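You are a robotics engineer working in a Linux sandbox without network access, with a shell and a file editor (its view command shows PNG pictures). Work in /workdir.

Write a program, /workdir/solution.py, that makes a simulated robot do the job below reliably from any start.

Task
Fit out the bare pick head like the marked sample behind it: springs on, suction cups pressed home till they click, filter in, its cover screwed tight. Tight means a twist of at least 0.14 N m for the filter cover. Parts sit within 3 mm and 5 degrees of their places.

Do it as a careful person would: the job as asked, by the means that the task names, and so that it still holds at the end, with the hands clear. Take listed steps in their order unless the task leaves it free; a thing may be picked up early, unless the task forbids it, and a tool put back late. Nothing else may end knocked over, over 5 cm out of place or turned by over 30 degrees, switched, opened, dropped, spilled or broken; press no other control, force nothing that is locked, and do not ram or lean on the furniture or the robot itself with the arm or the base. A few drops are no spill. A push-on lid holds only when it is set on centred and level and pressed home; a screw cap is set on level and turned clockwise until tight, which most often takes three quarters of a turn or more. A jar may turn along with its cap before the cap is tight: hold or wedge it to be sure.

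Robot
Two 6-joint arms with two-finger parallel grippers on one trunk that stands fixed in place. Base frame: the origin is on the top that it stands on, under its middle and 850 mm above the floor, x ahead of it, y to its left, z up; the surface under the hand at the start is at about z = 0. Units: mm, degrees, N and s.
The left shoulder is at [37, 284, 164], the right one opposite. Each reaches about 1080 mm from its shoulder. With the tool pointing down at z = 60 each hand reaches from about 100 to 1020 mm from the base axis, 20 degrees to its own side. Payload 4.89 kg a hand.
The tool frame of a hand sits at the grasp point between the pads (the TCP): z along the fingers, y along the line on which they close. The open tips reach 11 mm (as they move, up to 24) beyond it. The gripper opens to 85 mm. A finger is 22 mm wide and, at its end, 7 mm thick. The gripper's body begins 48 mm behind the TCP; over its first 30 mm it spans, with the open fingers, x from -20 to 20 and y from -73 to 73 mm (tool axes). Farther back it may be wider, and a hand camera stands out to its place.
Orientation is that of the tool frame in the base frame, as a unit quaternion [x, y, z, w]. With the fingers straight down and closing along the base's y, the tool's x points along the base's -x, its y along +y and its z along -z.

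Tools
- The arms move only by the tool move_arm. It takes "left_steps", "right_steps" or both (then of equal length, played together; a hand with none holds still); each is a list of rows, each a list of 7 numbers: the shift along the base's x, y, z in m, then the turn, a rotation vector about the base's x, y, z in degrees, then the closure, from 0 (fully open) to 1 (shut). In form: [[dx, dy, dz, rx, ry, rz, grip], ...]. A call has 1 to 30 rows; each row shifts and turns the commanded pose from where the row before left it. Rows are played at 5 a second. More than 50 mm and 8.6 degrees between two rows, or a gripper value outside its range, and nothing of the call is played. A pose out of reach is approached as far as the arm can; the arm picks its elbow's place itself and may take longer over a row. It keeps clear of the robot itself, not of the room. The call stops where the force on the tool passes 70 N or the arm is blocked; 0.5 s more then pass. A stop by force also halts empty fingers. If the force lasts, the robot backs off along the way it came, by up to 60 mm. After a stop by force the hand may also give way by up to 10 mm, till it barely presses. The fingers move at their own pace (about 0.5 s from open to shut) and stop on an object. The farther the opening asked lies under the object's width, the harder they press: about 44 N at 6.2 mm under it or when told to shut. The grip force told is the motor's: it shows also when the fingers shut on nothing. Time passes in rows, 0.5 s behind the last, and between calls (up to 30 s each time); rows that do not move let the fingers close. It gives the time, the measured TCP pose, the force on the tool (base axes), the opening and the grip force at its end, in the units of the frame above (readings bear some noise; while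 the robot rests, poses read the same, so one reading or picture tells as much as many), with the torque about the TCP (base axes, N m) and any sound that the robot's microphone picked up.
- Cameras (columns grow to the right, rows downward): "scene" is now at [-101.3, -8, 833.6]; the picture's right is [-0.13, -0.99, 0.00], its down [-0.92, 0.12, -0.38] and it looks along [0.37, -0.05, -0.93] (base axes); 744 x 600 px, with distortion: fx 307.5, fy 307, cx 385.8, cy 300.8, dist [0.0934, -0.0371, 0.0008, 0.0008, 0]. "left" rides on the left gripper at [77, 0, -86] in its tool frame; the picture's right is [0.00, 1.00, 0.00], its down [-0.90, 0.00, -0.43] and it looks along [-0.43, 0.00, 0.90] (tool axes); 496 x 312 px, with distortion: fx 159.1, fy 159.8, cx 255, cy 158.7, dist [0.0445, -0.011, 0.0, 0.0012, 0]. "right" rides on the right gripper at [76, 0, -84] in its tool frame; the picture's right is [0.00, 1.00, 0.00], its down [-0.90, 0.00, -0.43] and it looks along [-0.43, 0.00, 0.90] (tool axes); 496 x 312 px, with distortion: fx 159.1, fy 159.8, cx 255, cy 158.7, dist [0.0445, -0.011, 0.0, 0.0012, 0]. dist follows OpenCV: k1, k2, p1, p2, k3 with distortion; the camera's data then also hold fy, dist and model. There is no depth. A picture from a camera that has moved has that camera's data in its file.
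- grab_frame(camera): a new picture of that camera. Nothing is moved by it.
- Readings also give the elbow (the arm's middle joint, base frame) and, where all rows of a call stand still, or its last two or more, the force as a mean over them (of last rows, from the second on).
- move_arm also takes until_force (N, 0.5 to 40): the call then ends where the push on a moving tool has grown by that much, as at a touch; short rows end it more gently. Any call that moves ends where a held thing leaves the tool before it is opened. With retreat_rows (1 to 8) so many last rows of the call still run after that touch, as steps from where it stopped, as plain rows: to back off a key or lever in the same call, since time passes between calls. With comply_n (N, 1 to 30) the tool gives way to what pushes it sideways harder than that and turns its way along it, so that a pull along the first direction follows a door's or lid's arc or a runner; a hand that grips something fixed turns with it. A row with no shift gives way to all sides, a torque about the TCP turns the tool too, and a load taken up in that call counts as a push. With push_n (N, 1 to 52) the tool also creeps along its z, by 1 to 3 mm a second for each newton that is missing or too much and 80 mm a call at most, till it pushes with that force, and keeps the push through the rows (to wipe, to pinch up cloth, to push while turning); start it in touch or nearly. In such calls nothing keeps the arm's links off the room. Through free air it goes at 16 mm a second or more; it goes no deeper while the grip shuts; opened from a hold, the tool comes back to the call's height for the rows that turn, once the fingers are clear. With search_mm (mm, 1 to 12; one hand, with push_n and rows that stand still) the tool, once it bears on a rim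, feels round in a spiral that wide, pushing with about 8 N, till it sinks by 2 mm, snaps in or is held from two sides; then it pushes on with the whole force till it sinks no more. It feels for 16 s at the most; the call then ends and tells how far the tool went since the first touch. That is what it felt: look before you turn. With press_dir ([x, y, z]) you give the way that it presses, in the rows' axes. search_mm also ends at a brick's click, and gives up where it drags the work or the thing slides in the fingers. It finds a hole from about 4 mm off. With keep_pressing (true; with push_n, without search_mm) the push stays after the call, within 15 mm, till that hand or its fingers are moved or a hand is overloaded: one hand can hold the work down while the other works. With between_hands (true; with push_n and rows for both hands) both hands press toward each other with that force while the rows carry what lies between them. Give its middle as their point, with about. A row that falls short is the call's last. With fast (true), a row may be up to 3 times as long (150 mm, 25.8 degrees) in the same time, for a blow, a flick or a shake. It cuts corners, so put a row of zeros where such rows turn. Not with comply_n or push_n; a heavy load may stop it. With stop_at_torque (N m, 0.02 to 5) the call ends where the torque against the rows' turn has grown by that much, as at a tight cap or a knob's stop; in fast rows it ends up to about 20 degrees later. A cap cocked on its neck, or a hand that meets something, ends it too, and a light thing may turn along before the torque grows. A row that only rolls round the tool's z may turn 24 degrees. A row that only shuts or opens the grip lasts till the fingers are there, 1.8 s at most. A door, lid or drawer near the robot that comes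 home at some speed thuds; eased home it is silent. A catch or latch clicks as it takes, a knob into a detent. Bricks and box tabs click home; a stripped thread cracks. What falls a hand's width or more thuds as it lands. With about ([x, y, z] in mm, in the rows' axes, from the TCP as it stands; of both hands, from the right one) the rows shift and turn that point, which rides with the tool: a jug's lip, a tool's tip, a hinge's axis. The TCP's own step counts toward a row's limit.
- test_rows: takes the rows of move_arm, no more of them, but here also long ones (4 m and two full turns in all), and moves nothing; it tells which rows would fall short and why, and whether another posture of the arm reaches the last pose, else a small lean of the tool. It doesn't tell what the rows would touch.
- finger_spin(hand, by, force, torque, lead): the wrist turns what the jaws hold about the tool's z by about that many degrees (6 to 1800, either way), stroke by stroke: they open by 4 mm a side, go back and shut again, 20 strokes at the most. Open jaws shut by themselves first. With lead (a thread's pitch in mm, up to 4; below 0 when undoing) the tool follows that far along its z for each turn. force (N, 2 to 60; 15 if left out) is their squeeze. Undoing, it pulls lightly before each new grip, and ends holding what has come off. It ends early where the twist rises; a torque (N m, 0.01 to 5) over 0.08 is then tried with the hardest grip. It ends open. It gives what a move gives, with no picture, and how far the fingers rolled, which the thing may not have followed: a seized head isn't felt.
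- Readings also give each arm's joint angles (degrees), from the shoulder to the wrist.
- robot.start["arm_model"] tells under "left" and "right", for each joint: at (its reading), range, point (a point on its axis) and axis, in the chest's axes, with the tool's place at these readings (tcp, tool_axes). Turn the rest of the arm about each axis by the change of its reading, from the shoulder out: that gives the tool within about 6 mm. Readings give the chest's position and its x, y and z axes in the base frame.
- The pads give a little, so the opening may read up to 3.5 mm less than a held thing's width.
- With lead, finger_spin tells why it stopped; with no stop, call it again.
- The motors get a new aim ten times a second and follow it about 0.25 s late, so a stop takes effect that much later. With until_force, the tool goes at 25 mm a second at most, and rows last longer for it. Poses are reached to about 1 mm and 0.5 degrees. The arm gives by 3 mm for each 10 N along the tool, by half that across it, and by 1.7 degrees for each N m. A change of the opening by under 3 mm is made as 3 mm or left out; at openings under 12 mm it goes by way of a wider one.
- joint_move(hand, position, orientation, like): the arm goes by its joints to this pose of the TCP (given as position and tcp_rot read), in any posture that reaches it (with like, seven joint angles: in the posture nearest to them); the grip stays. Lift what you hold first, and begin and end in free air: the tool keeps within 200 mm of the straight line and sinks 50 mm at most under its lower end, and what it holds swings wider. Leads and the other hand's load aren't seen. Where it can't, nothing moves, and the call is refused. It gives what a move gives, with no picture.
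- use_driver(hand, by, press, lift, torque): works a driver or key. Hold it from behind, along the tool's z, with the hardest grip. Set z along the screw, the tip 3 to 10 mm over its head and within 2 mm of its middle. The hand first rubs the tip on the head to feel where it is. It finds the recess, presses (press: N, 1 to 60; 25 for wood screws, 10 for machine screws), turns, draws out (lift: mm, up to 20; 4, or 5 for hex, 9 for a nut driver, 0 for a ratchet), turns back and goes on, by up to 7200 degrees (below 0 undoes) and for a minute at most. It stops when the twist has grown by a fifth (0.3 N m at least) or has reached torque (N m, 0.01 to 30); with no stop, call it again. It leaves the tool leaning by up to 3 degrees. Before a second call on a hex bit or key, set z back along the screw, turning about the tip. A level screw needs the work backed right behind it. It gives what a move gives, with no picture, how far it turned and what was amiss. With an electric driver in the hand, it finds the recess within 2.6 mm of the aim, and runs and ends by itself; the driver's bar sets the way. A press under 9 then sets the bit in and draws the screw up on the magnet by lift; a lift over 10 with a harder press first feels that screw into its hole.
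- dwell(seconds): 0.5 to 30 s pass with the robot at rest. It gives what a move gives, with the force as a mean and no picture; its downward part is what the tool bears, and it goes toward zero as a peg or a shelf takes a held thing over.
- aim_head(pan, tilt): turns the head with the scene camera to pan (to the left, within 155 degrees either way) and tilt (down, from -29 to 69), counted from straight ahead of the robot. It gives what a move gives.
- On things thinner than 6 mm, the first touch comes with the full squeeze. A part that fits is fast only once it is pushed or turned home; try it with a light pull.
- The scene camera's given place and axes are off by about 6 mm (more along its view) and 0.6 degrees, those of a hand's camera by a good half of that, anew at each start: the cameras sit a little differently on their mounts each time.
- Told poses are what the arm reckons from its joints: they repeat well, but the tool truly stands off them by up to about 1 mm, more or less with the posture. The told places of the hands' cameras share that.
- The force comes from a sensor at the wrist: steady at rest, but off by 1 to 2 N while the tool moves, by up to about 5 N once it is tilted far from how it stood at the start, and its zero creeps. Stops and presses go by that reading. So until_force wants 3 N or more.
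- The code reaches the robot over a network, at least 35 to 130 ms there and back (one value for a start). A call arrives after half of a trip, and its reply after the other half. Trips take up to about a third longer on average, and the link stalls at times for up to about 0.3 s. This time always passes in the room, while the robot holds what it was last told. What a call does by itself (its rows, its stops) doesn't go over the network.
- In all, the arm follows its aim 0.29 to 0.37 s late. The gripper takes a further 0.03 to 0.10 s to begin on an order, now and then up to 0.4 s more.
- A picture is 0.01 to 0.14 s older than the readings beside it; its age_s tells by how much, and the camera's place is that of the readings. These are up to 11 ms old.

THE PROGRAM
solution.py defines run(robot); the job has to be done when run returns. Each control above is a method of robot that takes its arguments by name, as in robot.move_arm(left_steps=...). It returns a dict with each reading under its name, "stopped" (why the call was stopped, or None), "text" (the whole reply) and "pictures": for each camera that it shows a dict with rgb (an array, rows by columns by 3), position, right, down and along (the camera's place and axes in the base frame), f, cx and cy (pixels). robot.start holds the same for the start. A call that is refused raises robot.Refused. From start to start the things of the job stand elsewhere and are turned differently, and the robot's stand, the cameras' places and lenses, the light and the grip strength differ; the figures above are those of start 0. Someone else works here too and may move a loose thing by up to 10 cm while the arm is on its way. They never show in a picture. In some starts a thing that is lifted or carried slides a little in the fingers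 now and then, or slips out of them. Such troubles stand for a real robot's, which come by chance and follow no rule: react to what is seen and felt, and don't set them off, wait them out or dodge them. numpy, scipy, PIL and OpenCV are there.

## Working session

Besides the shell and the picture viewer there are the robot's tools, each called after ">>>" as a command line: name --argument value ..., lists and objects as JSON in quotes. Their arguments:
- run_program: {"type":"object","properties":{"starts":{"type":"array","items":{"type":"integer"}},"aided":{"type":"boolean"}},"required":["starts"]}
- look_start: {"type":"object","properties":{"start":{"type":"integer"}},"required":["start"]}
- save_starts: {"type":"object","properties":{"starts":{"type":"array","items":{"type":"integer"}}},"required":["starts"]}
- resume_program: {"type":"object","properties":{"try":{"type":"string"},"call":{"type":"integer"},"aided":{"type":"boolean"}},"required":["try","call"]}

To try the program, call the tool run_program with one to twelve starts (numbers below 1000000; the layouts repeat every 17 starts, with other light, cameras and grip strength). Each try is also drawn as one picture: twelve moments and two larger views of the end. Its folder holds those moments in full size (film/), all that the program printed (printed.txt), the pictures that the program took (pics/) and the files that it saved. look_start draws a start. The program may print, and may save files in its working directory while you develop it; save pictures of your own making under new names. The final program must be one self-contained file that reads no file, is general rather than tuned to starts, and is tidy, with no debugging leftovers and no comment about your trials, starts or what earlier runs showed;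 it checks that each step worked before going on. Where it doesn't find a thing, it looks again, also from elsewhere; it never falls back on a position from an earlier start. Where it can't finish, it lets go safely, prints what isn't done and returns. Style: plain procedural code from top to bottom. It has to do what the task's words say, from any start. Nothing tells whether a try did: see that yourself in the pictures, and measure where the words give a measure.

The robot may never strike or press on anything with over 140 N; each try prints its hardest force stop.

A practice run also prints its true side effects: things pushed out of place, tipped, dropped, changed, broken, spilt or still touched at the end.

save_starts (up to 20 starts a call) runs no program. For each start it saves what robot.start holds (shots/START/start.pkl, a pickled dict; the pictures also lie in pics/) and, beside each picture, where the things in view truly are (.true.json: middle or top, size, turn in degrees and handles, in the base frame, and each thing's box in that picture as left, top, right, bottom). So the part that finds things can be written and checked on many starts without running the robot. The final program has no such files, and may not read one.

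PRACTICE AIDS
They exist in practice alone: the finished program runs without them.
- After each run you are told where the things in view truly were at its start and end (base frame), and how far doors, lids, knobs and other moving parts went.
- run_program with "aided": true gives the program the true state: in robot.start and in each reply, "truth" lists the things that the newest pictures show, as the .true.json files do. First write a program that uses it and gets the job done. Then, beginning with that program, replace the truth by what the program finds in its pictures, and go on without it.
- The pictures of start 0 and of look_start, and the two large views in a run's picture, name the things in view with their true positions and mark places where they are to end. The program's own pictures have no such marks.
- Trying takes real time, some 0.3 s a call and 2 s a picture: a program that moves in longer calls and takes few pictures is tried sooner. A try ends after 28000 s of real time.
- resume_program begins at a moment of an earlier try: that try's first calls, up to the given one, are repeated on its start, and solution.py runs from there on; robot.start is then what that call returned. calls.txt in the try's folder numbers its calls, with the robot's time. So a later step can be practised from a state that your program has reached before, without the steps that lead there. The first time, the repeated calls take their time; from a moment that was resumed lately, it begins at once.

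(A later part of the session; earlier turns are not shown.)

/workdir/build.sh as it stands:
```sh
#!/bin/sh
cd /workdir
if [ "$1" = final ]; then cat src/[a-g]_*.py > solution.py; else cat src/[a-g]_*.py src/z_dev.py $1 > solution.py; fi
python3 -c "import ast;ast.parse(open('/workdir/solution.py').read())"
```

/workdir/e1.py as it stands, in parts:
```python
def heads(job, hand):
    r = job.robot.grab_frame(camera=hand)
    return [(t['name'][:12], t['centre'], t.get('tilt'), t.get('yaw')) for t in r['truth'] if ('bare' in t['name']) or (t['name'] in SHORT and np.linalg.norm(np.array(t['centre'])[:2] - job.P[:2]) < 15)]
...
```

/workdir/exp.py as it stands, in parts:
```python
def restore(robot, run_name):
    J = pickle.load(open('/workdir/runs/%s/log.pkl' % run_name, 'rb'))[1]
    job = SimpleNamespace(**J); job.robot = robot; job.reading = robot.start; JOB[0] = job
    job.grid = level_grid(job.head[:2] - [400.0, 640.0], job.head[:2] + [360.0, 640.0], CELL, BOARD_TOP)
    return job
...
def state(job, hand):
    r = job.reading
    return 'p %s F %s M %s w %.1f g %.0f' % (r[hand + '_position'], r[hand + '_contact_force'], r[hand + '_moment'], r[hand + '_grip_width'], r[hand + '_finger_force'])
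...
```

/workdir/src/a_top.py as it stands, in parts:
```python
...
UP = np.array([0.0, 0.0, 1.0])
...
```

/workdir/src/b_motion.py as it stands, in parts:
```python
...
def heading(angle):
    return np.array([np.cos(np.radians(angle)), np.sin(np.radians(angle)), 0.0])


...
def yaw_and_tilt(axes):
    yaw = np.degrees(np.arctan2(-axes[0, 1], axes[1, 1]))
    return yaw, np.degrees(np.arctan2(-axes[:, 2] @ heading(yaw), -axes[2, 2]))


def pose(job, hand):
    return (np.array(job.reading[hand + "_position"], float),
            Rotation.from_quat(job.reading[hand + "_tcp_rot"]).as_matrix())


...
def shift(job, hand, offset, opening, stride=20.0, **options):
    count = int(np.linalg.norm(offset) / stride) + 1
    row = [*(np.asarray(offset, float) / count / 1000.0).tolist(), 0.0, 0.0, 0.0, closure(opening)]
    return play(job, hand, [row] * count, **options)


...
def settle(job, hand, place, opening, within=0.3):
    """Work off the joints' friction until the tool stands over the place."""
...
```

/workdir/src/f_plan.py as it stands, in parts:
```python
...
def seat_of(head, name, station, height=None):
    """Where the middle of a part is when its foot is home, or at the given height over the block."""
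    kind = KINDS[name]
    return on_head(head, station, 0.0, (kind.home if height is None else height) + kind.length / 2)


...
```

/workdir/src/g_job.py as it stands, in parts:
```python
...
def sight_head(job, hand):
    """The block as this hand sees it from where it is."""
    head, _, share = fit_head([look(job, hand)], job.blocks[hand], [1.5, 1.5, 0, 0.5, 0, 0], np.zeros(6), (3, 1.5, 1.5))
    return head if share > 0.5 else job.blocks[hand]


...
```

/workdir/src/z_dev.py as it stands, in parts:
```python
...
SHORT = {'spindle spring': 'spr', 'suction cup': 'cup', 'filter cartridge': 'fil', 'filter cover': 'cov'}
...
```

```bash
cd /workdir; cat src/a_top.py src/b_motion.py src/z_dev.py
```

```text
"""Fit out the bare pick head: three springs, three suction cups, the filter and its cover.

Lengths are in mm, angles in degrees and forces in N, all in the robot's base frame.
"""
import contextlib
import itertools
from types import SimpleNamespace

import cv2
import numpy as np
from scipy import ndimage
from scipy.optimize import least_squares
from scipy.spatial.transform import Rotation

HANDS = ("left", "right")
SIDE = {"left": 1, "right": -1}
UP = np.array([0.0, 0.0, 1.0])
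FULL_OPENING = 85.2
TRAVEL_HEIGHT, LOW_TRAVEL_HEIGHT = 150.0, 110.0
CELL = 2.0
CAMERA = np.array([77.0, 0.0, -85.0])
CAMERA_AXES = np.array([[0.0, 1.0, 0.0], [-0.9, 0.0, -0.43], [-0.43, 0.0, 0.9]])

BLOCK_LENGTH, BLOCK_WIDTH, BLOCK_TOP = 200.0, 44.0, 28.0
PLATE_LENGTH, PLATE_WIDTH = 250.0, 62.0
BOARD_LENGTH, BOARD_WIDTH, BOARD_TOP = 140.0, 50.0, 8.0
PEGS = (-45.0, 0.0, 45.0)
SPINDLES, BOSS = (78.0, 26.0, -26.0), -78.0
THREAD_PITCH, COVER_TRAVEL = 1.5, 5.0
TIGHT = 0.22

# For each kind of part: its size, the openings to go round it and to hold it, how far under its top it is held,
# the heights of its foot over the block where it meets its pin and where it is home, whether it goes on
# either way up, and its half width from foot to top.
KINDS = {
    "spring": SimpleNamespace(length=30.0, width=13.7, wide=26.0, shut=7.0, hold=7.0, meets=40.0, home=0.0,
                              either_way=True, profile=[(-15, 6.8), (15, 6.8)]),
    "cup": SimpleNamespace(length=21.0, width=17.0, wide=30.0, shut=5.0, hold=7.0, meets=40.0, home=29.5,
                           either_way=False,
                           profile=[(-10.5, 7.6), (0.5, 7.6), (1.5, 6.6), (3.5, 8.4), (5.8, 6.6), (10.5, 9.0)]),
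    "filter": SimpleNamespace(length=26.0, width=18.0, wide=30.0, shut=11.0, hold=8.0, meets=22.0, home=7.0,
                              either_way=True, profile=[(-13, 8.8), (13, 8.8)]),
    "cover": SimpleNamespace(length=38.0, width=33.0, wide=46.0, shut=26.0, hold=10.0, meets=33.0, home=5.0,
                             either_way=False, profile=[(-19, 16.5), (-9, 16.5), (-8.9, 14.2), (19, 14.2)]),
}
# A lying part that is taken by its two ends is handled like a short, wide one that stands.
ENDWISE = " held by its ends"
KINDS.update({name + ENDWISE: SimpleNamespace(length=kind.width, width=kind.length, wide=kind.length + 14.0,
                                              shut=kind.length - 5.0, hold=kind.width / 2) for name, kind in KINDS.items()})


class Mishap(Exception):
    """A step did not work."""


# ---------------------------------------------------------------- the arms

def other(hand):
    return "right" if hand == "left" else "left"


def wrap(angle):
    return (angle + 180.0) % 360.0 - 180.0


def heading(angle):
    return np.array([np.cos(np.radians(angle)), np.sin(np.radians(angle)), 0.0])


def bearing(vector):
    return np.degrees(np.arctan2(vector[1], vector[0]))


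def tool_axes(yaw, tilt=0.0):
    """Tool frame with a level closing line; a positive tilt raises the camera's side."""
    return Rotation.from_euler("ZY", [yaw, tilt + 180.0], degrees=True).as_matrix()


def yaw_and_tilt(axes):
    yaw = np.degrees(np.arctan2(-axes[0, 1], axes[1, 1]))
    return yaw, np.degrees(np.arctan2(-axes[:, 2] @ heading(yaw), -axes[2, 2]))


def pose(job, hand):
    return (np.array(job.reading[hand + "_position"], float),
            Rotation.from_quat(job.reading[hand + "_tcp_rot"]).as_matrix())


def tip_reach(opening):
    """How far the finger tips stand beyond the tool's centre point."""
    return float(np.interp(opening, [0, 18, 35, 55, 70, 85], [24.0, 24.2, 23.2, 19.9, 16.2, 10.8]))


def wrist_and_swing(job, hand, place, axes):
    """Where the wrist is for a tool pose, and the heading of the arm's plane."""
    wrist = place - 242.0 * axes[:, 2]
    offset = wrist - job.bases[hand]
    return wrist, bearing(offset) + SIDE[hand] * np.degrees(np.arcsin(134.0 / max(np.hypot(*offset[:2]), 134.0)))


def posture(job, hand, place, axes):
    """The arm's joint centres for a tool pose, or None where the joints do not allow it."""
    base, (wrist, swing) = job.bases[hand], wrist_and_swing(job, hand, place, axes)
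    ahead, across = heading(swing), heading(swing + 90.0)
    link = np.cross(axes[:, 2], across)
    if np.hypot(*(wrist - base)[:2]) < 145.0 or np.linalg.norm(link) < 0.3:
        return None
    link /= np.linalg.norm(link)
    out, rise = (wrist - 100.0 * link - base) @ ahead, (wrist - 100.0 * link - base)[2]
    span = np.hypot(out, rise)
    roll = np.degrees(np.arctan2(axes[:, 1] @ link, -axes[:, 0] @ link))
    if not 158.0 < span < 800.0 or abs(roll) > 171.0 or abs(swing) > 165.0:
        return None
    lift = np.arctan2(rise, out) + np.arccos((425.0 ** 2 + span ** 2 - 392.0 ** 2) / (850.0 * span))
    elbow = base + 425.0 * (np.cos(lift) * ahead + np.sin(lift) * UP)
    return SimpleNamespace(swing=swing, inward=-SIDE[hand] * across, elbow=elbow, wrist=wrist, bend=wrist - 100.0 * link)


def line_gap(points, start, end):
    along = np.clip((points - start) @ (end - start) / ((end - start) @ (end - start)), 0.0, 1.0)
    return np.linalg.norm(points - start - along[:, None] * (end - start), axis=1)


def hand_boxes(opening):
    """Boxes (low corner, high corner) round the hand's +y half, in the tool frame."""
    tip, half = tip_reach(opening), opening / 2.0
    return np.array([[[-11, half, tip - 20], [11, half + 7.5, tip]],
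                     [[-11, half, tip - 38], [11, half + 14, tip - 20]],
                     [[-16, half, tip - 52], [16, half + 26, tip - 36]],
                     [[-20, 0, -100], [20, min(half + 48, 73), tip - 52]],
                     [[-40, 0, -290], [40, 42, -72]],
                     [[30, 0, -125], [100, 24, -68]]], float)


def body_gap(job, hand, place, axes, opening):
    """Rough distance from the hand and wrist to the robot's own base, upper arms and mast."""
    arm = posture(job, hand, place, axes)
    if arm is None:
        return -np.inf
    wide = min(opening / 2.0 + 48.0, 73.0) - 20.0
    balls = np.array([[0, opening / 2, 5, 14], [0, -opening / 2, 5, 14], [0, wide, -60, 22], [0, -wide, -60, 22],
                      [0, 0, -95, 42], [0, 0, -145, 42], [0, 0, -195, 42], [0, 0, -242, 50], [77, 0, -90, 22]])
    centres = np.vstack([place + balls[:, :3] @ axes.T, arm.bend])
    radii = np.append(balls[:, 3], 50.0)
    base, far_base = job.bases[hand], job.bases[other(hand)]
    far_arm = posture(job, other(hand), *pose(job, other(hand)))
    rods = [(base * [1, 1, 0], base, 70.0), (base, base + 145.0 * arm.inward, 62.0),
            (base + 138.0 * arm.inward, arm.elbow + 138.0 * arm.inward, 54.0),
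            (far_base * [1, 1, 0], far_base, 70.0), (np.zeros(3), 130.0 * UP, 62.0), (np.zeros(3), 800.0 * UP, 40.0)]
    if far_arm is not None:
        rods += [(far_base, far_base + 145.0 * far_arm.inward, 62.0),
                 (far_base + 138.0 * far_arm.inward, far_arm.elbow + 138.0 * far_arm.inward, 54.0)]
    return min((line_gap(centres, start, end) - radii - radius).min() for start, end, radius in rods)


def route(job, hand, start, goal, height=TRAVEL_HEIGHT):
    """Poses from start to goal: up, round the arm's base with the tool upright, and down."""
    base, ends = job.bases[hand], []
    for place, axes in (start, goal):
        swing, (yaw, tilt) = wrist_and_swing(job, hand, place, axes)[1], yaw_and_tilt(axes)
        ends.append(np.array([np.hypot(*(place - base)[:2]), bearing(place - base), place[2], swing + wrap(yaw - swing), tilt]))
    first, last = ends
    raised = [np.r_[end[:2], max(end[2], height), end[3:]] for end in ends]
    keys = [first, *raised, last]
    if abs(last[3] - first[3]) > 20.0 or abs(last[1] - first[1]) > 20.0:
        keys[2:2] = [np.r_[max(end[0], 300.0), end[1:4], 0.0] for end in raised]
    poses = []
    for here, there in zip(keys, keys[1:]):
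        change = there - here
        length = np.linalg.norm([change[0], np.radians(change[1]) * max(here[0], there[0]), change[2]])
        if length < 0.01 and np.hypot(*change[3:]) < 0.01:
            continue
        count = int(max(length / 45.0, np.hypot(*change[3:]) / 7.5)) + 1
        for key in np.linspace(here, there, count + 1)[1:]:
            poses.append((base * [1, 1, 0] + key[0] * heading(key[1]) + key[2] * UP, tool_axes(*key[3:])))
    return poses or [goal]


def closure(opening):
    return float(np.clip(1.0 - opening / FULL_OPENING, 0.0, 1.0))


def rows_through(start, poses, opening):
    rows = []
    for (place, axes), (next_place, next_axes) in zip([start] + poses, poses):
        turn = Rotation.from_matrix(next_axes @ axes.T).as_rotvec(degrees=True)
        rows.append([*((next_place - place) / 1000.0).tolist(), *turn.tolist(), closure(opening)])
    return rows


def passable(job, hand, poses, opening):
    """Whether the arm can follow these poses from where it is."""
    if any(posture(job, hand, *each) is None for each in poses[len(poses) // 2:]):
        return False
    few = [poses[i] for i in np.unique(np.linspace(0, len(poses) - 1, 30).round().astype(int))]
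    try:
        reply = job.robot.test_rows(**{hand + "_steps": rows_through(pose(job, hand), few, opening)})
    except job.robot.Refused:
        return False
    return "fall short" not in reply["text"]


def note(job, reply):
    job.reading = reply
    job.clicked |= any(line.startswith("heard") and ("snap" in line or "click" in line)
                       for line in reply["text"].splitlines())


def play(job, hand, rows, **options):
    """Play rows; tells whether they were stopped."""
    for first in range(0, len(rows), 30):
        note(job, job.robot.move_arm(**{hand + "_steps": rows[first:first + 30]}, **options))
        if job.reading["stopped"]:
            return True
    return False


def follow(job, hand, poses, opening):
    rows = []
    for row in rows_through(pose(job, hand), poses, opening):
        count = int(max(np.linalg.norm(row[:3]) / 0.049, np.linalg.norm(row[3:6]) / 8.5)) + 1
        rows += [[value / count for value in row[:6]] + row[6:]] * count
    stopped = play(job, hand, rows)
    if not stopped and 4.0 < np.linalg.norm(pose(job, hand)[0] - poses[-1][0]) < 30.0:
        stopped = shift(job, hand, poses[-1][0] - pose(job, hand)[0], opening)
    if stopped or np.linalg.norm(pose(job, hand)[0] - poses[-1][0]) > 4.0:
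        raise Mishap(f"the {hand} hand did not get where it was sent ({job.reading['stopped'] or 'out of reach'})")


def travel(job, hand, goal, opening, height=TRAVEL_HEIGHT, then=()):
    """Go to a pose if the arm can get there and on through the poses in `then`."""
    poses = route(job, hand, pose(job, hand), goal, height)
    if not passable(job, hand, poses + list(then), opening):
        return False
    follow(job, hand, poses, opening)
    return True


def shift(job, hand, offset, opening, stride=20.0, **options):
    count = int(np.linalg.norm(offset) / stride) + 1
    row = [*(np.asarray(offset, float) / count / 1000.0).tolist(), 0.0, 0.0, 0.0, closure(opening)]
    return play(job, hand, [row] * count, **options)


def set_fingers(job, hand, opening):
    shift(job, hand, np.zeros(3), opening)
    return job.reading[hand + "_grip_width"]


def settle(job, hand, place, opening, within=0.3):
    """Work off the joints' friction until the tool stands over the place."""
    for gain in (1.0, 0.7, 0.7, 0.5, 0.5, 0.5, 0.5):
        error = place - pose(job, hand)[0]
        if np.hypot(*error[:2]) < within and abs(error[2]) < 1.0:
            break
        shift(job, hand, gain * error, opening)


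def withdraw(job, hand, place, yaw, opening):
    """Take a hand to a place in free air: by a route, else with a step aside first, else by its joints."""
    (here, axes), goal = pose(job, hand), (place, tool_axes(yaw))
    if np.linalg.norm(here - place) < 10.0 or travel(job, hand, goal, opening, place[2]):
        return
    outward = bearing(here - job.bases[hand])
    for height, turn in itertools.product((TRAVEL_HEIGHT, LOW_TRAVEL_HEIGHT), (None, 0, 60, -60, 120, -120, 180)):
        via = here * [1, 1, 0] + height * UP + (0.0 if turn is None else 70.0 * heading(outward + turn)), axes
        poses = [via] + route(job, hand, via, goal, height)
        if passable(job, hand, poses, opening):
            follow(job, hand, poses, opening)
            return
    shift(job, hand, max(200.0 - here[2], 0.0) * UP, opening)
    note(job, job.robot.joint_move(hand=hand, position=(place + max(250.0 - place[2], 0.0) * UP).tolist(),
                                   orientation=Rotation.from_matrix(goal[1]).as_quat().tolist(),
                                   like=list(job.robot.start[hand + "_joint angles"])))


def park(job, hand):
    """Take a hand up and out to its own side, clear of the other arm."""
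    yaw = 70.0 * SIDE[hand]
    withdraw(job, hand, job.bases[hand] * [1, 1, 0] + 380.0 * heading(yaw) + 330.0 * UP, yaw, FULL_OPENING)


# ================= dev wrapper
import pickle, time, traceback
np.set_printoptions(suppress=True, precision=1, linewidth=220)
LOG, NOTES, STACK, STOPS, TW = [], [], [], [], []
def say(*a): NOTES.append(' '.join(str(x) for x in a))
SHORT = {'spindle spring': 'spr', 'suction cup': 'cup', 'filter cartridge': 'fil', 'filter cover': 'cov'}
class Spy:
    def __init__(s, r): s.r = r; s.n = 0; s.last = r.start
    def __getattr__(s, name):
        f = getattr(s.r, name)
        if name in ('start', 'Refused'): return f
        def call(**k):
            r = f(**k); s.n += 1
            if name == 'grab_frame':
                h = k['camera']; p = dict(r['pictures'][h])
                p.update(hand=h, tag='/'.join(STACK), n=s.n, truth=[t for t in r.get('truth', []) if t['name'] in SHORT or 'head' in t['name'] or 'board' in t['name']],
                         tool=(np.array(s.last[h + '_position']), Rotation.from_quat(s.last[h + '_tcp_rot']).as_matrix()), width=s.last[h + '_grip_width'], held=JOB[0].held)
                LOG.append(p)
                if p['held']:
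                    for t in p['truth']:
                        loc = (np.array(t['centre']) - p['tool'][0]) @ p['tool'][1]
                        if t['name'] in SHORT and np.linalg.norm(loc) < 45: say('     #', s.n, 'true in hand', SHORT[t['name']], loc, 'tilt', t.get('tilt'), 'model', p['held'].middle if p['held'] else None)
            elif name != 'test_rows':
                s.last = r
                if 'mount' in STACK and ('until_force' in k or 'push_n' in k): STOPS.append(round(r[JOB[0].active + '_position'][2]))
                if STACK[-1:] == ['screw_cover'] and name == 'move_arm' and len(k[JOB[0].active + '_steps']) == 1: TW.append(round(r[JOB[0].active + '_moment'][2], 2))
                extra = [l for l in r['text'].splitlines() if l.startswith('heard')]
                if name == 'finger_spin': say('SPIN', r['stopped'], [l for l in r['text'].splitlines() if not l.startswith(('left', 'right', 'chest', 'head', 't:'))])
                if extra or (r['stopped'] and 'until_force' not in k): say('     #', s.n, STACK[-1:], name, r['stopped'], extra)
            return r
        return call
JOB = [None]
def brief(x):
    if isinstance(x, SimpleNamespace): return '<' + ' '.join(brief(v) for k, v in vars(x).items() if k in ('kind', 'middle', 'axis', 'lean', 'part')) + '>'
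    if isinstance(x, (list, tuple)): return '(' + ' '.join(brief(v) for v in x[:2]) + ')' if len(x) < 3 else '[%d]' % len(x)
    if isinstance(x, np.ndarray) and x.shape == (3, 3): return 'yaw %.0f tilt %.0f' % yaw_and_tilt(x)
    if isinstance(x, float): return '%.1f' % x
    return str(x)
def traced(name, show=True):
    f = globals()[name]
    def g(job, *a, **k):
        JOB[0] = job; STACK.append(name)
        if name == 'mount': del STOPS[:]
        n0 = job.robot.n
        try: r = f(job, *a, **k)
        except Exception as e:
            if not getattr(e, 'said', 0): say(' ' * len(STACK), '#', job.robot.n, name, 'RAISED', repr(e)); e.said = 1
            raise
        finally: STACK.pop()
        h = job.active; extra = ''
        if name == 'pick' and r: extra = '%s w %.1f F %.0f %s' % (brief(job.held), job.reading[h + '_grip_width'], job.reading[h + '_finger_force'], brief(pose(job, h)[1]))
        if name == 'inspect': extra = brief(a[1].part) + ' at ' + str(a[1].place[:2]); a = a[:1]
        if name == 'carry': extra = brief(pose(job, h)[1])
        if name == 'mount': extra = 'stops %s' % STOPS
        if name == 'calibrate': extra = '%s %s' % (job.mounts[h], job.head)
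        if name == 'survey': extra = 'board %s spots %s' % (brief(job.board), [(int(s.place[0]), int(s.place[1]), len(s.cells) * 4) for s in job.spots])
        if name == 'screw_cover': extra = 'twists %s' % TW; del TW[:]
        if name == 'is_on': extra = 'dev ' 
        if show: say(' ' * len(STACK), '#%d-%d t%.0f' % (n0, job.robot.n, job.reading['t']), name, ' '.join(brief(x) for x in a if not isinstance(x, list))[:70], '->', brief(r), extra)
        return r
    globals()[name] = g
for _n in ('calibrate', 'survey', 'inspect', 'pick', 'carry', 'mount', 'press_cup', 'screw_cover', 'put_down', 'draw_out', 'is_on', 'touch_top'):
    if _n in globals(): traced(_n)
for _n in ('sight_head', 'locate_head', 'fetch'): traced(_n, False)
_run = run
def run(robot):
    spy = Spy(robot)
    try: _run(spy)
    except Exception: say(traceback.format_exc()); print('CRASH', traceback.format_exc()[-600:])
    job = JOB[0]
    pickle.dump((LOG, {k: v for k, v in vars(job).items() if k not in ('robot', 'reading', 'grid')}), open('log.pkl', 'wb'))
    open('notes.txt', 'w').write('\n'.join(NOTES) + '\n')
```

```bash
cd /workdir; cat t_n.py; python t_n.py 048 | cut -c1-220 | head -60; grep -n "def mount" -A45 runs/033_start83/solution.py
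```

```text
import glob,re,sys
for f in sorted(sum((glob.glob('runs/%s*/notes.txt'%p) for p in sys.argv[1:]),[])):
    L=open(f).read().splitlines(); pk=None
    for l in L:
        m=re.search(r'pick (\w+) .*True <cup \[(.*?)\] (\S+)> w (\S+) F (\S+) yaw (\S+) tilt (\S+)',l)
        if m: pk=m; ih=''
        if 'true in hand cup' in l: ih=l.split('cup')[1]
        if 'carry' in l and '->' in l: cy=l.split('->')[1]
        if pk and ('mount' in l and 'stops' in l or 'does not go on' in l):
            print(f[5:16],pk[1][0],'w',pk[4],'F',pk[5],cy,ih.split('model')[0],l.split('None')[-1][-45:]); pk=None
        if 'pick' in l and '<spring' in l: pk=None
048_start87 r w 11.6 F 38  [276.4  80.4  87.2] yaw 45 tilt 12  [-1.4 -0.5 18.3] tilt 1   stops [87, 87]
048_start87 r w 11.6 F 32  [274.4  26.3  87.9] yaw 45 tilt -0  [-0.4 -0.2 19. ] tilt 0   stops [88, 88]
048_start87 r w 12.0 F 26  [276.  -22.9  86.5] yaw 60 tilt 12  [-1.3 -0.2 18.4] tilt 0   stops [94, 97, 97, 96, 87, 87]
048_start90 r w 12.0 F 24  [275.4  77.9  88.4] yaw 45 tilt 0  [ 0.1 -0.  19.6] tilt 1  mount RAISED Mishap('the cup does not go on')
048_start90 l w 12.0 F 21  [275.9  77.6  88.2] yaw -45 tilt 0  [ 1.1  0.4 19.8] tilt 1  mount RAISED Mishap('the cup does not go on')
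048_start90 l w 12.5 F 21  [275.8  77.7  87.7] yaw -45 tilt 0  [ 0.  -0.3 19.6] tilt 0   stops [88, 88]
048_start90 r w 12.0 F 20  [276.1  26.4  88.8] yaw 45 tilt 0  [ 2.1 -0.6 20.5] tilt 2   stops [89, 89]
048_start90 r w 12.5 F 20  [275.8 -26.2  88.6] yaw 60 tilt 0  [ 1.  -0.3 19.9] tilt 0   stops [88, 88]
048_start92 r w 12.2 F 22  [281.7  83.6  86.3] yaw 45 tilt 32  [-1.6  0.4 18.8] tilt 0  mount RAISED Mishap('the cup does not go on')
048_start92 r w 11.8 F 31  [276.2  78.2  88.2] yaw 45 tilt 0  [ 1.8 -0.2 19.3] tilt 0  mount RAISED Mishap('the cup does not go on')
048_start92 r w 12.2 F 21  [275.7  77.6  88.5] yaw 45 tilt 0  [ 0.9 -0.4 21.2] tilt 0   stops [90, 90]
048_start92 r w 11.8 F 32  [275.8  25.7  88.1] yaw 45 tilt 0  [ 0.4  0.1 19.1] tilt 0  mount RAISED Mishap('the cup does not go on')
048_start92 l w 11.8 F 32  [276.1  25.3  88.1] yaw -45 tilt -0  [ 0.7 -0.  19.9] tilt 0   stops [88, 88]
048_start92 r w 12.5 F 19  [275.8 -26.3  88.5] yaw 60 tilt 0  [ 0.6 -0.3 20.6] tilt 0   stops [88, 88]
048_start93 r w 11.9 F 22  [276.   78.7  88.3] yaw 45 tilt 0  [ 2.1 -1.1 20. ] tilt 2   stops [99, 98, 89, 89]
048_start93 r w 11.9 F 25  [275.2  25.9  88.9] yaw 45 tilt -0  [-0.4 -0.3 19.2] tilt 0   stops [98, 97, 98, 88, 87]
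048_start93 r w 11.9 F 24  [275.5 -25.7  89.4] yaw 60 tilt -0  [ 2.  -1.1 22.4] tilt 0   stops [100, 100, 92, 90]
048_start94 r w 11.6 F 33  [274.3 128.9  88.2] yaw 60 tilt 0  [ 0.5 -0.3 19.8] tilt 0   stops [89, 88]
048_start94 r w 11.6 F 33  [274.9  77.2  88.1] yaw 45 tilt -0  [ 0.8  0.  19.5] tilt 0  mount RAISED Mishap('the cup does not go on')
048_start94 r w 12.5 F 20  [274.9  77.1  88.8] yaw 45 tilt 0  [ 1.   0.2 20.7] tilt 0   stops [88, 88]
048_start94 l w 11.9 F 20  [274.9  24.5  89.1] yaw -60 tilt -0  [-0.2 -0.4 21.3] tilt 0   stops [89, 89]
048_start95 r w 12.8 F 15  [275.   78.1  88.3] yaw 45 tilt 0  [-0.7  0.3 18.8] tilt 2   [97, 97, 97, 97, 97, 97, 96, 95, 90, 87, 85]
048_start95 r w 12.0 F 24  [275.3  26.3  88.2] yaw 45 tilt 0  [-0.4  0.3 19.6] tilt 0  mount RAISED Mishap('the cup does not go on')
048_start95 r w 12.8 F 14  [275.2  26.2  87.5] yaw 45 tilt 0  [ 0.1 -0.2 18.1] tilt 0   stops [87, 85]
048_start95 r w 12.0 F 23  [275.6 -25.4  88.6] yaw 60 tilt -0  [ 0.4  0.4 20.3] tilt 0   stops [89, 87]
048_start96 r w 12.0 F 21  [275.8 177.2  87.6] yaw 60 tilt -0  [-0.5 -0.  19.2] tilt 0  mount RAISED Mishap('the cup does not go on')
048_start96 r w 12.0 F 23  [276.3 178.2  88.9] yaw 60 tilt 0  [ 1.4 -0.3 20.7] tilt 0  mount RAISED Mishap('the cup does not go on')
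048_start96 l w 12.5 F 22  [276.2 177.5  88.7] yaw -30 tilt 0  [ 0.6 -0.4 20.2] tilt 0  mount RAISED Mishap('the cup does not go on')
048_start96 l w 12.0 F 22  [275.9 177.7  87.7] yaw -30 tilt -0  [-0.3 -0.2 19.2] tilt 0   stops [97, 96, 88, 87]
048_start96 r w 12.5 F 21  [276.1 126.1  88.3] yaw 60 tilt 0  [ 1.4  0.2 20. ] tilt 0   stops [88, 88]
048_start96 l w 12.0 F 22  [275.8  73.2  88.4] yaw -60 tilt 0  [ 0.4  0.  20. ] tilt 0   stops [88, 88]
048_start97 l w 12.8 F 15  [275.  378.4  88.4] yaw 60 tilt 0  [-0.1 -0.4 20.6] tilt 1  mount RAISED Mishap('the cup does not go on')
048_start97 l w 12.8 F 14  [274.9 378.2  89. ] yaw 60 tilt -0  [ 0.3  0.2 21.2] tilt 0  mount RAISED Mishap('the cup does not go on')
048_start97 l w 12.4 F 14  [275.1 378.6  89.1] yaw 60 tilt -0  [ 0.4  0.  21.1] tilt 0  mount RAISED Mishap('the cup does not go on')
048_start97 l w 12.4 F 14  [276.  378.5  87.7] yaw -0 tilt 0  [ 0.9 -0.4 18.7] tilt 2   stops [88, 87]
048_start97 l w 12.4 F 14  [276.  326.7  87.9] yaw 15 tilt -0  [ 1.4 -0.2 19.6] tilt 0   stops [88, 87]
048_start97 l w 12.8 F 13  [275.6 273.9  88.5] yaw -60 tilt 0  [ 0.7  0.1 19.7] tilt 1   stops [88, 87]
281:def mounted(shot, mount):
282-    """The shot with its camera's place corrected by a shift and a turn in the camera's own axes."""
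283-    turn = Rotation.from_rotvec(mount[3:], degrees=True).as_matrix()
284-    return SimpleNamespace(**{**vars(shot), "origin": shot.origin + mount[:3] @ shot.axes, "axes": turn.T @ shot.axes})
285-
286-
287-def look(job, hand):
288-    return mounted(as_shot(job.robot.grab_frame(camera=hand)["pictures"][hand], job.woods.get(hand)), job.mounts[hand])
289-
290-
291-def project(shot, points):
292-    local = (np.asarray(points, float) - shot.origin) @ shot.axes.T
293-    depth = np.maximum(local[..., 2], 0.45 * np.hypot(local[..., 0], local[..., 1]) + 1e-6)
294-    x, y = local[..., 0] / depth, local[..., 1] / depth
295-    k1, k2, p1, p2, k3 = shot.lens
296-    rr = x * x + y * y
297-    bulge = 1.0 + rr * (k1 + rr * (k2 + rr * k3))
298-    return shot.middle + shot.focus * np.stack([x * bulge + 2 * p1 * x * y + p2 * (rr + 2 * x * x),
299-                                                y * bulge + p1 * (rr + 2 * y * y) + 2 * p2 * x * y], axis=-1)
300-
301-
302-def in_view(shot, pixels):
303-    """Which pixels lie in the picture and are not hidden by the fingers."""
304-    aside, below = np.abs(pixels[..., 0] - shot.middle[0]), pixels[..., 1] - shot.middle[1]
305-    return (aside < 232) & (pixels[..., 1] > 3) & (below < np.where(aside < 45, 4, np.where(aside < 125, 22, 60)))
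306-
307-
308-def sample(image, pixels):
309-    count = pixels.size // 2
310-    table = np.resize(np.clip(pixels, -9.0, 999.0).astype(np.float32), (count // 256 + 1, 256, 2))
311-    values = cv2.remap(np.float32(image), table, None, cv2.INTER_CUBIC, borderMode=cv2.BORDER_REPLICATE)
312-    return values.reshape(-1, *image.shape[2:])[:count].reshape(pixels.shape[:-1] + image.shape[2:])
313-
314-
315-def level_grid(low, high, step, height):
316-    x, y = np.meshgrid(np.arange(low[0], high[0] + 1e-6, step), np.arange(low[1], high[1] + 1e-6, step), indexing="ij")
317-    return np.stack([x, y, np.full_like(x, height)], axis=-1)
318-
319-
320-def redness(rgb):
321-    return (rgb[..., 0] - rgb[..., 1]) / (rgb[..., 0] + 0.08)
322-
323-
324-def blueness(rgb):
325-    return (rgb[..., 2] - rgb[..., 0]) / (rgb[..., 2] + 0.08)
326-
--
1114:def mount(job, hand, station):
1115-    """Lower the held part over its pin, feeling round for it where the part comes down on the pin's end."""
1116-    held, kind = job.held, KINDS[job.held.kind]
1117-    seat = seat_of(job.head, held.kind, station)
1118-    carry(job, hand, settings(job, hand, held, seat, 0.0, room_heights(job, None, station)), kind.meets - kind.home + 10.0)
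1119-    axes = pose(job, hand)[1]
1120-    home = seat_of(sight_head(job, hand), held.kind, station) - axes @ held.middle
1121-    yaw, above = yaw_and_tilt(axes)[0], kind.meets - kind.home + 8.0
1122-    rings = [(0.0, 1), (3.5, 2)] if held.kind == "cup" else [(0.0, 1), (2.0, 6), (3.7, 10)]
1123-    for offset in (radius * heading(yaw + turn) for radius, count in rings for turn in np.arange(count) * 360.0 / count):
1124-        settle(job, hand, home + offset + above * UP, kind.shut)
1125-        shift(job, hand, -(above + 6.0) * UP, kind.shut, 1.5, until_force=4.0)
1126-        check_grip(job, hand)
1127-        height = pose(job, hand)[0][2] - home[2]
1128-        if held.kind == "cup":
1129-            search = {} if job.clicked else {"search_mm": 4.0}
1130-            is_home = press(job, hand, kind.shut, 15.0, **search) or press(job, hand, kind.shut, 19.0)
1131-        else:
1132-            is_home = height < (kind.meets - kind.home) / 2
1133-        if is_home:
1134-            let_go(job, hand)
1135-            return
1136-        above = max(height + 4.0, kind.meets - kind.home + 3.0)
1137-        shift(job, hand, (home[2] + above - pose(job, hand)[0][2]) * UP, kind.shut, 4.0)
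1138-    raise Mishap(f"the {held.kind} does not go on")
1139-
1140-
1141-def is_on(job, hand, name, station):
1142-    """Whether a part of this kind is seen on the station, where the bare head shows red or brass."""
1143-    kind = KINDS[name]
1144-    top = seat_of(job.blocks[hand], name, station) + (-10.0 if name == "cover" else kind.length / 2) * UP
1145-    shot = look_down_on(job, hand, top, [(215.0, 0.0), (200.0, 25.0), (250.0, 25.0), (200.0, 42.0)], 30.0)
1146-    if shot is None:
1147-        raise Mishap("the head cannot be seen from above")
1148-    warmth = shot.rgb[..., 0] - shot.rgb[..., 2]
1149-    bare = on_head(job.blocks[hand], station - 26.0 * np.sign(station), np.linspace(-16.0, 16.0, 17))
1150-    ring = np.median(ring_values(shot, warmth, top, [3.5 if name == "cup" else kind.width / 2 - 1.3]))
1151-    return ring < {"cup": -0.2, "cover": 0.75}.get(name, 0.55) * np.median(sample(warmth, project(shot, bare)))
1152-
1153-
1154-def reach_over(job, hand, middle, opening, station, turns=(0.0,)):
1155-    """Bring the upright hand's finger tips 12 mm over a station's part, free to go down to a place and turn there."""
1156-    points, room, options = hand_points(opening), room_heights(job, None, station), []
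1157-    place = middle + tip_reach(opening) * UP
1158-    for yaw in np.arange(0.0, 360.0, 15.0):
1159-        poses = [(place, tool_axes(yaw + turn)) for turn in turns]
```

```bash
cd /workdir; ls runs/048_start90; grep -n "mount\|carry" runs/048_start90/notes.txt | cut -c1-200 | head -30; sed -n 200,215p runs/048_start90/calls.txt | cut -c1-250
```

```text
calls.txt
film
film.png
log.pkl
notes.txt
pics
printed.txt
solution.py
6:  #110-112 t119 carry left 50.0 -> [275.4  78.1  67.4] yaw -60 tilt 0
8: #110-119 t133 mount left 78.0 -> None stops [70, 67]
12:  #132-134 t152 carry left 50.0 -> [275.8  25.7  67.7] yaw -60 tilt -0
14: #132-147 t171 mount left 26.0 -> None stops [71, 67]
20:  #166-168 t193 carry left 50.0 -> [276.1 -26.7  67. ] yaw -75 tilt 0
22: #166-175 t206 mount left -26.0 -> None stops [70, 67]
26:  #193-195 t240 carry right 20.5 -> [275.4  77.9  88.4] yaw 45 tilt 0
28:  # 332 mount RAISED Mishap('the cup does not go on')
29:  #334-336 t398 carry right 14.0 -> [172.8  87.4  30.9] yaw 60 tilt -0
35:  #399-401 t472 carry left 20.5 -> [275.9  77.6  88.2] yaw -45 tilt 0
37:  # 532 mount RAISED Mishap('the cup does not go on')
38:  #534-536 t622 carry left 14.0 -> [173.3  87.1  30.7] yaw -45 tilt 0
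44:  #626-628 t722 carry left 20.5 -> [275.8  77.7  87.7] yaw -45 tilt 0
46:     # 637 ['mount'] move_arm stopped in row 16 (left hand): the force on the tool changed by as much as was asked; the commanded pose now lies on the row's line, as far along as the tool got ['hea
47: #626-641 t740 mount left 78.0 -> None stops [88, 88]
51:  #656-658 t770 carry right 20.5 -> [276.1  26.4  88.8] yaw 45 tilt 0
53:     # 667 ['mount'] move_arm stopped in row 17 (right hand): the force on the tool changed by as much as was asked; the commanded pose now lies on the row's line, as far along as the tool got ['he
54: #656-671 t788 mount right 26.0 -> None stops [89, 89]
58:  #687-689 t810 carry right 20.5 -> [275.8 -26.2  88.6] yaw 60 tilt 0
60:     # 698 ['mount'] move_arm stopped in row 17 (right hand): the force on the tool changed by as much as was asked; the commanded pose now lies on the row's line, as far along as the tool got ['he
61: #687-702 t827 mount right -26.0 -> None stops [88, 88]
65:  #718-720 t860 carry left 25.0 -> [276.4 -78.5  69.5] yaw -60 tilt -0
67: #718-726 t869 mount left -78.0 -> None stops [70]
71:  #742-744 t901 carry right 38.0 -> [276.4 -77.8  76.2] yaw 45 tilt 0
73: #742-750 t912 mount right -78.0 -> None stops [76]
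200 244.3 s move_arm
201 245.2 s move_arm
202 246.2 s move_arm
203 247.1 s move_arm
204 249.8 s move_arm
205 250.9 s move_arm
206 251.9 s move_arm
207 252.8 s move_arm
208 253.7 s move_arm
209 254.7 s move_arm
210 255.6 s move_arm
211 256.5 s move_arm
212 258.6 s move_arm
213 259.8 s move_arm
214 260.7 s move_arm
215 262.8 s move_arm
```

```bash
cd /workdir; cat exp_base.py e1.py; cat e2.py | head -50
```

```text
def restore(robot, run_name):
    J = pickle.load(open('/workdir/runs/%s/log.pkl' % run_name, 'rb'))[1]
    job = SimpleNamespace(**J); job.robot = robot; job.reading = robot.start; JOB[0] = job
    job.grid = level_grid(job.head[:2] - [400.0, 640.0], job.head[:2] + [360.0, 640.0], CELL, BOARD_TOP)
    return job
def truth(job, hand, near=45):
    r = job.robot.grab_frame(camera=hand); p, A = pose(job, hand); out = []
    for t in r['truth']:
        if (t['name'] in SHORT and np.linalg.norm(np.array(t['centre']) - p - 20 * A[:, 2]) < near): out.append((SHORT[t['name']], t['centre'], t['tilt'], (np.array(t['centre']) - p) @ A))
    return out
def state(job, hand):
    r = job.reading
    return 'p %s F %s M %s w %.1f g %.0f' % (r[hand + '_position'], r[hand + '_contact_force'], r[hand + '_moment'], r[hand + '_grip_width'], r[hand + '_finger_force'])
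def heads(job, hand):
    r = job.robot.grab_frame(camera=hand)
    return [(t['name'][:12], t['centre'], t.get('tilt'), t.get('yaw')) for t in r['truth'] if ('bare' in t['name']) or (t['name'] in SHORT and np.linalg.norm(np.array(t['centre'])[:2] - job.P[:2]) < 15)]
def _run(robot):
    name = {368:'033_start92', 664:'033_start92'}.get(int(robot.start['t']), '033_start87')
    job = restore(robot, name); hand='right'; job.active=hand; job.clicked=False
    mid = {368:[-2.6,0,19.9], 664:[0.7,0,20.7]}.get(int(robot.start['t']), [0.1,0,19.7])
    axes = pose(job,hand)[1]; sh=5.0
    seat = seat_of(sight_head(job, hand), 'cup', 78.0); job.P=seat
    home = seat - axes @ np.array(mid)
    print('seat',seat,'home',home, heads(job,hand))
    out=[]; rng=np.random.default_rng(1); c=np.array([0.9,-0.3]) if name.endswith('87') else np.array([-0.9,0.3])
    for k in range(150):
            d=c+rng.uniform(-2.2,2.2,2); F=(4.0,8.0,12.0)[k%3]
            shift(job,hand,home+[*d,13.0]-pose(job,hand)[0],sh)
            p0=pose(job,hand)[0]-home
            st=shift(job, hand, (5.0-p0[2]) * UP, sh, 1.5, until_force=F)
            p=pose(job,hand)[0]-home
            out.append((*p0,*p,st,F))
            if k%30==0: print(k,heads(job,hand))
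            if job.clicked: print('CLICK',p); break
            shift(job,hand,(13.0-p[2])*UP,sh)
    print(heads(job,hand)); np.save('hops.npy',np.array(out))
def _run(robot):
    t=robot.start['t']
    name, hand, todo = min([(215.2,('033_start83','left',[('spring',78.)])),(1036.6,('033_start84','right',[('filter',BOSS)])),(266,('033_start89','left',[('spring',-26.)])),(858,('033_start92','right',[('cup',-26.)]))],key=lambda e:abs(e[0]-t))[1]
    job = restore(robot, name); job.active=hand; job.held=None; job.clicked=False
    if name.endswith('83'):
        job.held=SimpleNamespace(kind='spring',middle=np.array([-4,0,23.3]),lean=45.0)
    regroup(job); print('regrouped',pose(job,hand)[0],job.reading['t'])
    survey(job,1)
    for e in todo: fit(job,*e)
    clear_away(job)
```

```bash
cd /workdir; sed -n 24,28p runs/048_start90/notes.txt | cut -c1-220; sed -n 193,200p runs/048_start90/calls.txt
cat > e3.py <<'EOF'
def _run(robot):
    job = restore(robot, '048_start90'); hand='right'; job.active=hand; job.clicked=False
    axes = pose(job,hand)[1]; sh=5.0
    seat = seat_of(sight_head(job, hand), 'cup', 78.0); job.P=seat
    mid=np.array([0,0,19.5])
    home = seat - axes @ mid
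    print('seat',seat,'home',home, heads(job,hand))
    offsets = [radius * heading(yaw_and_tilt(axes)[0] + 360.0 * step / count) for radius, count in ((0.0, 1), (1.8, 6)) for step in range(count)]
    above=18.5
    for o in offsets:
        settle(job, hand, home + o + above * UP, sh)
        p0=pose(job,hand)[0]-home
        shift(job, hand, -(above + 6.0) * UP, sh, 1.5, until_force=9.0)
        p=pose(job,hand)[0]-home
        print(o[:2],p0,p,state(job,hand),job.reading['stopped'][:30] if job.reading['stopped'] else None)
        r=job.robot.grab_frame(camera=hand)
        print('    ',[(t['name'][:12], t['centre'], t.get('tilt')) for t in r['truth'] if ('bare' in t['name']) or (t['name'] in SHORT and np.linalg.norm(np.array(t['centre'])[:2] - job.P[:2]) < 15)])
        if job.clicked: break
        above=15
        shift(job, hand, (above - p[2]) * UP, sh, 4.0)
EOF
cat exp_base.py e3.py > exp.py; ./build.sh exp.py
```

```text
  #181-184 t222 inspect right -> True <cup [ 279.4 -241.4   10.5] [0. 0. 1.]> at [ 279.4 -241.4]
  #184-193 t237 pick right <cup <cup [ 279.4 -241.4   10.5] [0. 0. 1.]>> -> True <cup [-0.1 -0.  20.4] 0.0> w 12.0 F 24 yaw 15 tilt -0
  #193-195 t240 carry right 20.5 -> [275.4  77.9  88.4] yaw 45 tilt 0
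     # 196 true in hand cup [ 0.1 -0.  19.6] tilt 1 model [-0.1 -0.  20.4]
  # 332 mount RAISED Mishap('the cup does not go on')
193 237.0 s move_arm
194 237.2 s test_rows
195 240.4 s move_arm
196 240.5 s grab_frame
197 241.5 s move_arm
198 242.4 s move_arm
199 243.4 s move_arm
200 244.3 s move_arm
```

>>> resume_program --try "048_start90" --call 195 --aided true

```text
start 90: the program ran to its end; ended at 241 s after 1 calls; force stops 0; side effects: ph cup1 is still touched; picture: runs/049_start90/film.png
truly, at the start (base frame, mm): spindle spring middle [331.0, 257.0, 23.0], turned -96.0 degrees; spindle spring middle [309.0, 227.0, 23.0], turned -78.0 degrees; spindle spring middle [233.0, 150.0, 15.0], turned -71.0 degrees; filter cartridge middle [150.0, 7.0, 13.0], turned 173.0 degrees; suction cup middle [207.0, -198.0, 10.0], turned -53.0 degrees; suction cup middle [279.0, -241.0, 10.0], turned -82.0 degrees; suction cup middle [262.0, -163.0, 10.0], turned 55.0 degrees; filter cover middle [186.0, -121.0, 19.0], turned -106.0 degrees; main switch middle [528.0, -295.0, 66.0], turned to 90.0 degrees (shut 0.0, open 90.0); speed dial middle [528.0, -375.0, 66.0], turned to 0.0 degrees (shut -60.0, open 60.0); start button middle [462.0, -295.0, 62.0], slid to -0.0 (shut 0.0, open 4.0); copper contact middle [500.0, 354.0, 5.0], turned 81.0 degrees; copper contact middle [500.0, 388.0, 5.0], turned -95.0 degrees; stop button middle [462.0, -375.0, 62.0], slid to -0.0 (shut 0.0, open 4.0); copper contact middle [470.0, 354.0, 5.0], turned 97.0 degrees; copper contact middle [500.0, 421.0, 5.0], turned 81.0 degrees
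truly, at the end (base frame, mm): spindle spring middle [275.0, 27.0, 43.0], turned -156.0 degrees; spindle spring middle [275.0, 79.0, 43.0], turned -168.0 degrees; spindle spring middle [275.0, -25.0, 43.0], turned -116.0 degrees; filter cartridge middle [150.0, 7.0, 13.0], turned 173.0 degrees; suction cup middle [207.0, -198.0, 10.0], turned -53.0 degrees; suction cup middle [275.0, 78.0, 90.0], turned -54.0 degrees; suction cup middle [262.0, -163.0, 10.0], turned 55.0 degrees; filter cover middle [186.0, -121.0, 19.0], turned -106.0 degrees; bare pick head middle [275.0, 0.0, 37.0], turned -90.0 degrees; peg board middle [327.0, 212.0, 9.0], turned -96.0 degrees; tarnished contact middle [465.0, -91.0, 5.0], turned -95.0 degrees; tarnished contact middle [465.0, -125.0, 5.0], turned 80.0 degrees; yellow rework tray middle [450.0, -140.0, 14.0], turned -90.0 degrees; tarnished contact middle [430.0, -157.0, 5.0], turned -90.0 degrees; tarnished contact middle [438.0, -189.0, 5.0], turned 86.0 degrees; copper contact middle [440.0, 356.0, 5.0], turned 81.0 degrees
truly, parts that move: main switch turns from 0 (shut) to 90 (open) degrees: 90 at the start, 90 to 90 on the way, 90 at the end; speed dial turns from -60 (shut) to 60 (open) degrees: 0 at the start, 0 to 0 on the way, 0 at the end; start button slides from 0 (shut) to 4 (open) mm: -0 at the start, -0 to -0 on the way, -0 at the end; stop button slides from 0 (shut) to 4 (open) mm: -0 at the start, -0 to -0 on the way, -0 at the end; emergency stop slides from 0 (shut) to 8 (open) mm: 0 at the start, 0 to 0 on the way, 0 at the end; parts scale tare button slides from 0 (shut) to 2 (open) mm: -0 at the start, -0 to -0 on the way, -0 at the end; zero button slides from 0 (shut) to 4 (open) mm: -0 at the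 start, -0 to -0 on the way, -0 at the end; direction switch turns from -45 (shut) to 45 (open) degrees: 45 at the start, 45 to 45 on the way, 45 at the end
CRASH Traceback (most recent call last):
  File "solution.py", line 1403, in run
    try: _run(spy)
         ~~~~^^^^^
  File "solution.py", line 1428, in _run
    print('seat',seat,'home',home, heads(job,hand))
                                   ^^^^^
NameError: name 'heads' is not defined
```

```bash
cd /workdir; head -3 e1.py >> exp_base.py; sed -i 1,3d e1.py; tail -4 exp_base.py; cat exp_base.py e3.py > exp.py; ./build.sh exp.py
```

```text
    return 'p %s F %s M %s w %.1f g %.0f' % (r[hand + '_position'], r[hand + '_contact_force'], r[hand + '_moment'], r[hand + '_grip_width'], r[hand + '_finger_force'])
def heads(job, hand):
    r = job.robot.grab_frame(camera=hand)
    return [(t['name'][:12], t['centre'], t.get('tilt'), t.get('yaw')) for t in r['truth'] if ('bare' in t['name']) or (t['name'] in SHORT and np.linalg.norm(np.array(t['centre'])[:2] - job.P[:2]) < 15)]
```

>>> resume_program --try "048_start90" --call 195 --aided true

```text
start 90: the program ran to its end; ended at 303 s after 65 calls; force stops 0; side effects: ph cup1 is still touched; picture: runs/050_start90/film.png
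truly, at the start (base frame, mm): spindle spring middle [331.0, 257.0, 23.0], turned -96.0 degrees; spindle spring middle [309.0, 227.0, 23.0], turned -78.0 degrees; spindle spring middle [233.0, 150.0, 15.0], turned -71.0 degrees; filter cartridge middle [150.0, 7.0, 13.0], turned 173.0 degrees; suction cup middle [207.0, -198.0, 10.0], turned -53.0 degrees; suction cup middle [279.0, -241.0, 10.0], turned -82.0 degrees; suction cup middle [262.0, -163.0, 10.0], turned 55.0 degrees; filter cover middle [186.0, -121.0, 19.0], turned -106.0 degrees; main switch middle [528.0, -295.0, 66.0], turned to 90.0 degrees (shut 0.0, open 90.0); speed dial middle [528.0, -375.0, 66.0], turned to 0.0 degrees (shut -60.0, open 60.0); start button middle [462.0, -295.0, 62.0], slid to -0.0 (shut 0.0, open 4.0); copper contact middle [500.0, 354.0, 5.0], turned 81.0 degrees; copper contact middle [500.0, 388.0, 5.0], turned -95.0 degrees; stop button middle [462.0, -375.0, 62.0], slid to -0.0 (shut 0.0, open 4.0); copper contact middle [470.0, 354.0, 5.0], turned 97.0 degrees; copper contact middle [500.0, 421.0, 5.0], turned 81.0 degrees
truly, at the end (base frame, mm): spindle spring middle [275.0, 27.0, 43.0], turned -156.0 degrees; spindle spring middle [275.0, 79.0, 43.0], turned -168.0 degrees; spindle spring middle [275.0, -25.0, 43.0], turned -116.0 degrees; filter cartridge middle [150.0, 7.0, 13.0], turned 173.0 degrees; suction cup middle [207.0, -198.0, 10.0], turned -53.0 degrees; suction cup middle [277.0, 77.0, 82.0], turned -57.0 degrees; suction cup middle [262.0, -163.0, 10.0], turned 55.0 degrees; filter cover middle [186.0, -121.0, 19.0], turned -106.0 degrees; bare pick head middle [275.0, 0.0, 37.0], turned -90.0 degrees; peg board middle [327.0, 212.0, 9.0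], turned -96.0 degrees; tarnished contact middle [465.0, -91.0, 5.0], turned -95.0 degrees; tarnished contact middle [465.0, -125.0, 5.0], turned 80.0 degrees; yellow rework tray middle [450.0, -140.0, 14.0], turned -90.0 degrees; tarnished contact middle [430.0, -157.0, 5.0], turned -90.0 degrees; tarnished contact middle [438.0, -189.0, 5.0], turned 86.0 degrees; copper contact middle [440.0, 356.0, 5.0], turned 81.0 degrees
truly, parts that move: main switch turns from 0 (shut) to 90 (open) degrees: 90 at the start, 90 to 90 on the way, 90 at the end; speed dial turns from -60 (shut) to 60 (open) degrees: 0 at the start, 0 to 0 on the way, 0 at the end; start button slides from 0 (shut) to 4 (open) mm: -0 at the start, -0 to -0 on the way, -0 at the end; stop button slides from 0 (shut) to 4 (open) mm: -0 at the start, -0 to -0 on the way, -0 at the end
seat [275.9  78.4  68. ] home [276.   78.4  87.5] [('spindle spri', [275.0, 79.0, 43.0], 0, -168.0), ('suction cup', [275.0, 78.0, 90.0], 1, -54.0), ('bare pick he', [275.0, 0.0, 37.0], 0, -90.0)]
[0. 0.] [ 0.3  0.1 18.2] [ 0.1 -0.4 10.6] p [276.1, 78.0, 98.1] F [-0.2, 0.4, 1.2] M [-0.05, -0.06, 0.0] w 12.0 g 25 stopped in row 10 (right hand)
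     [('spindle spri', [275.0, 79.0, 43.0], 0), ('suction cup', [276.0, 77.0, 78.0], 1), ('bare pick he', [275.0, 0.0, 37.0], 0)]
[1.3 1.3] [ 1.3  1.1 14.9] [ 1.4  1.2 10.6] p [277.4, 79.6, 98.1] F [0.0, 0.4, 0.9] M [-0.02, -0.04, 0.0] w 12.0 g 25 stopped in row 7 (right hand):
     [('spindle spri', [275.0, 79.0, 43.0], 0), ('suction cup', [277.0, 79.0, 78.0], 1), ('bare pick he', [275.0, 0.0, 37.0], 0)]
[-0.5  1.7] [-0.6  1.4 14.7] [-0.4  1.6 10.7] p [275.6, 80.0, 98.2] F [0.4, 0.7, 1.2] M [-0.06, 0.01, 0.01] w 12.0 g 24 stopped in row 8 (right hand):
     [('spindle spri', [275.0, 79.0, 43.0], 0), ('suction cup', [275.0, 80.0, 78.0], 1), ('bare pick he', [275.0, 0.0, 37.0], 0)]
[-1.7  0.5] [-1.8  0.7 15. ] [-1.7  1.  10.6] p [274.3, 79.4, 98.1] F [-0.1, 0.5, 1.2] M [-0.05, -0.04, 0.01] w 12.0 g 24 stopped in row 8 (right hand):
     [('spindle spri', [275.0, 79.0, 43.0], 0), ('suction cup', [274.0, 79.0, 78.0], 1), ('bare pick he', [275.0, 0.0, 37.0], 0)]
[-1.3 -1.3] [-1.2 -1.5 15. ] [-1.9 -1.  10.4] p [274.1, 77.4, 97.9] F [0.2, 0.1, 1.2] M [0.0, -0.02, 0.01] w 12.0 g 24 stopped in row 8 (right hand):
     [('spindle spri', [275.0, 79.0, 43.0], 0), ('suction cup', [274.0, 77.0, 78.0], 1), ('bare pick he', [275.0, 0.0, 37.0], 0)]
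[ 0.5 -1.7] [ 0.2 -1.3 15.1] [ 0.7 -1.1 10.5] p [276.7, 77.3, 98.0] F [0.2, 0.2, 1.8] M [0.03, 0.0, 0.01] w 12.0 g 25 stopped in row 8 (right hand):
     [('spindle spri', [275.0, 79.0, 43.0], 0), ('suction cup', [276.0, 77.0, 78.0], 1), ('bare pick he', [275.0, 0.0, 37.0], 0)]
[ 1.7 -0.5] [ 1.6 -0.9 15. ] [ 1.9  0.  10.7] p [277.9, 78.4, 98.2] F [-0.1, 0.9, 1.5] M [-0.07, -0.03, 0.0] w 12.0 g 25 stopped in row 8 (right hand):
     [('spindle spri', [275.0, 79.0, 43.0], 0), ('suction cup', [278.0, 78.0, 78.0], 1), ('bare pick he', [275.0, 0.0, 37.0], 0)]
```

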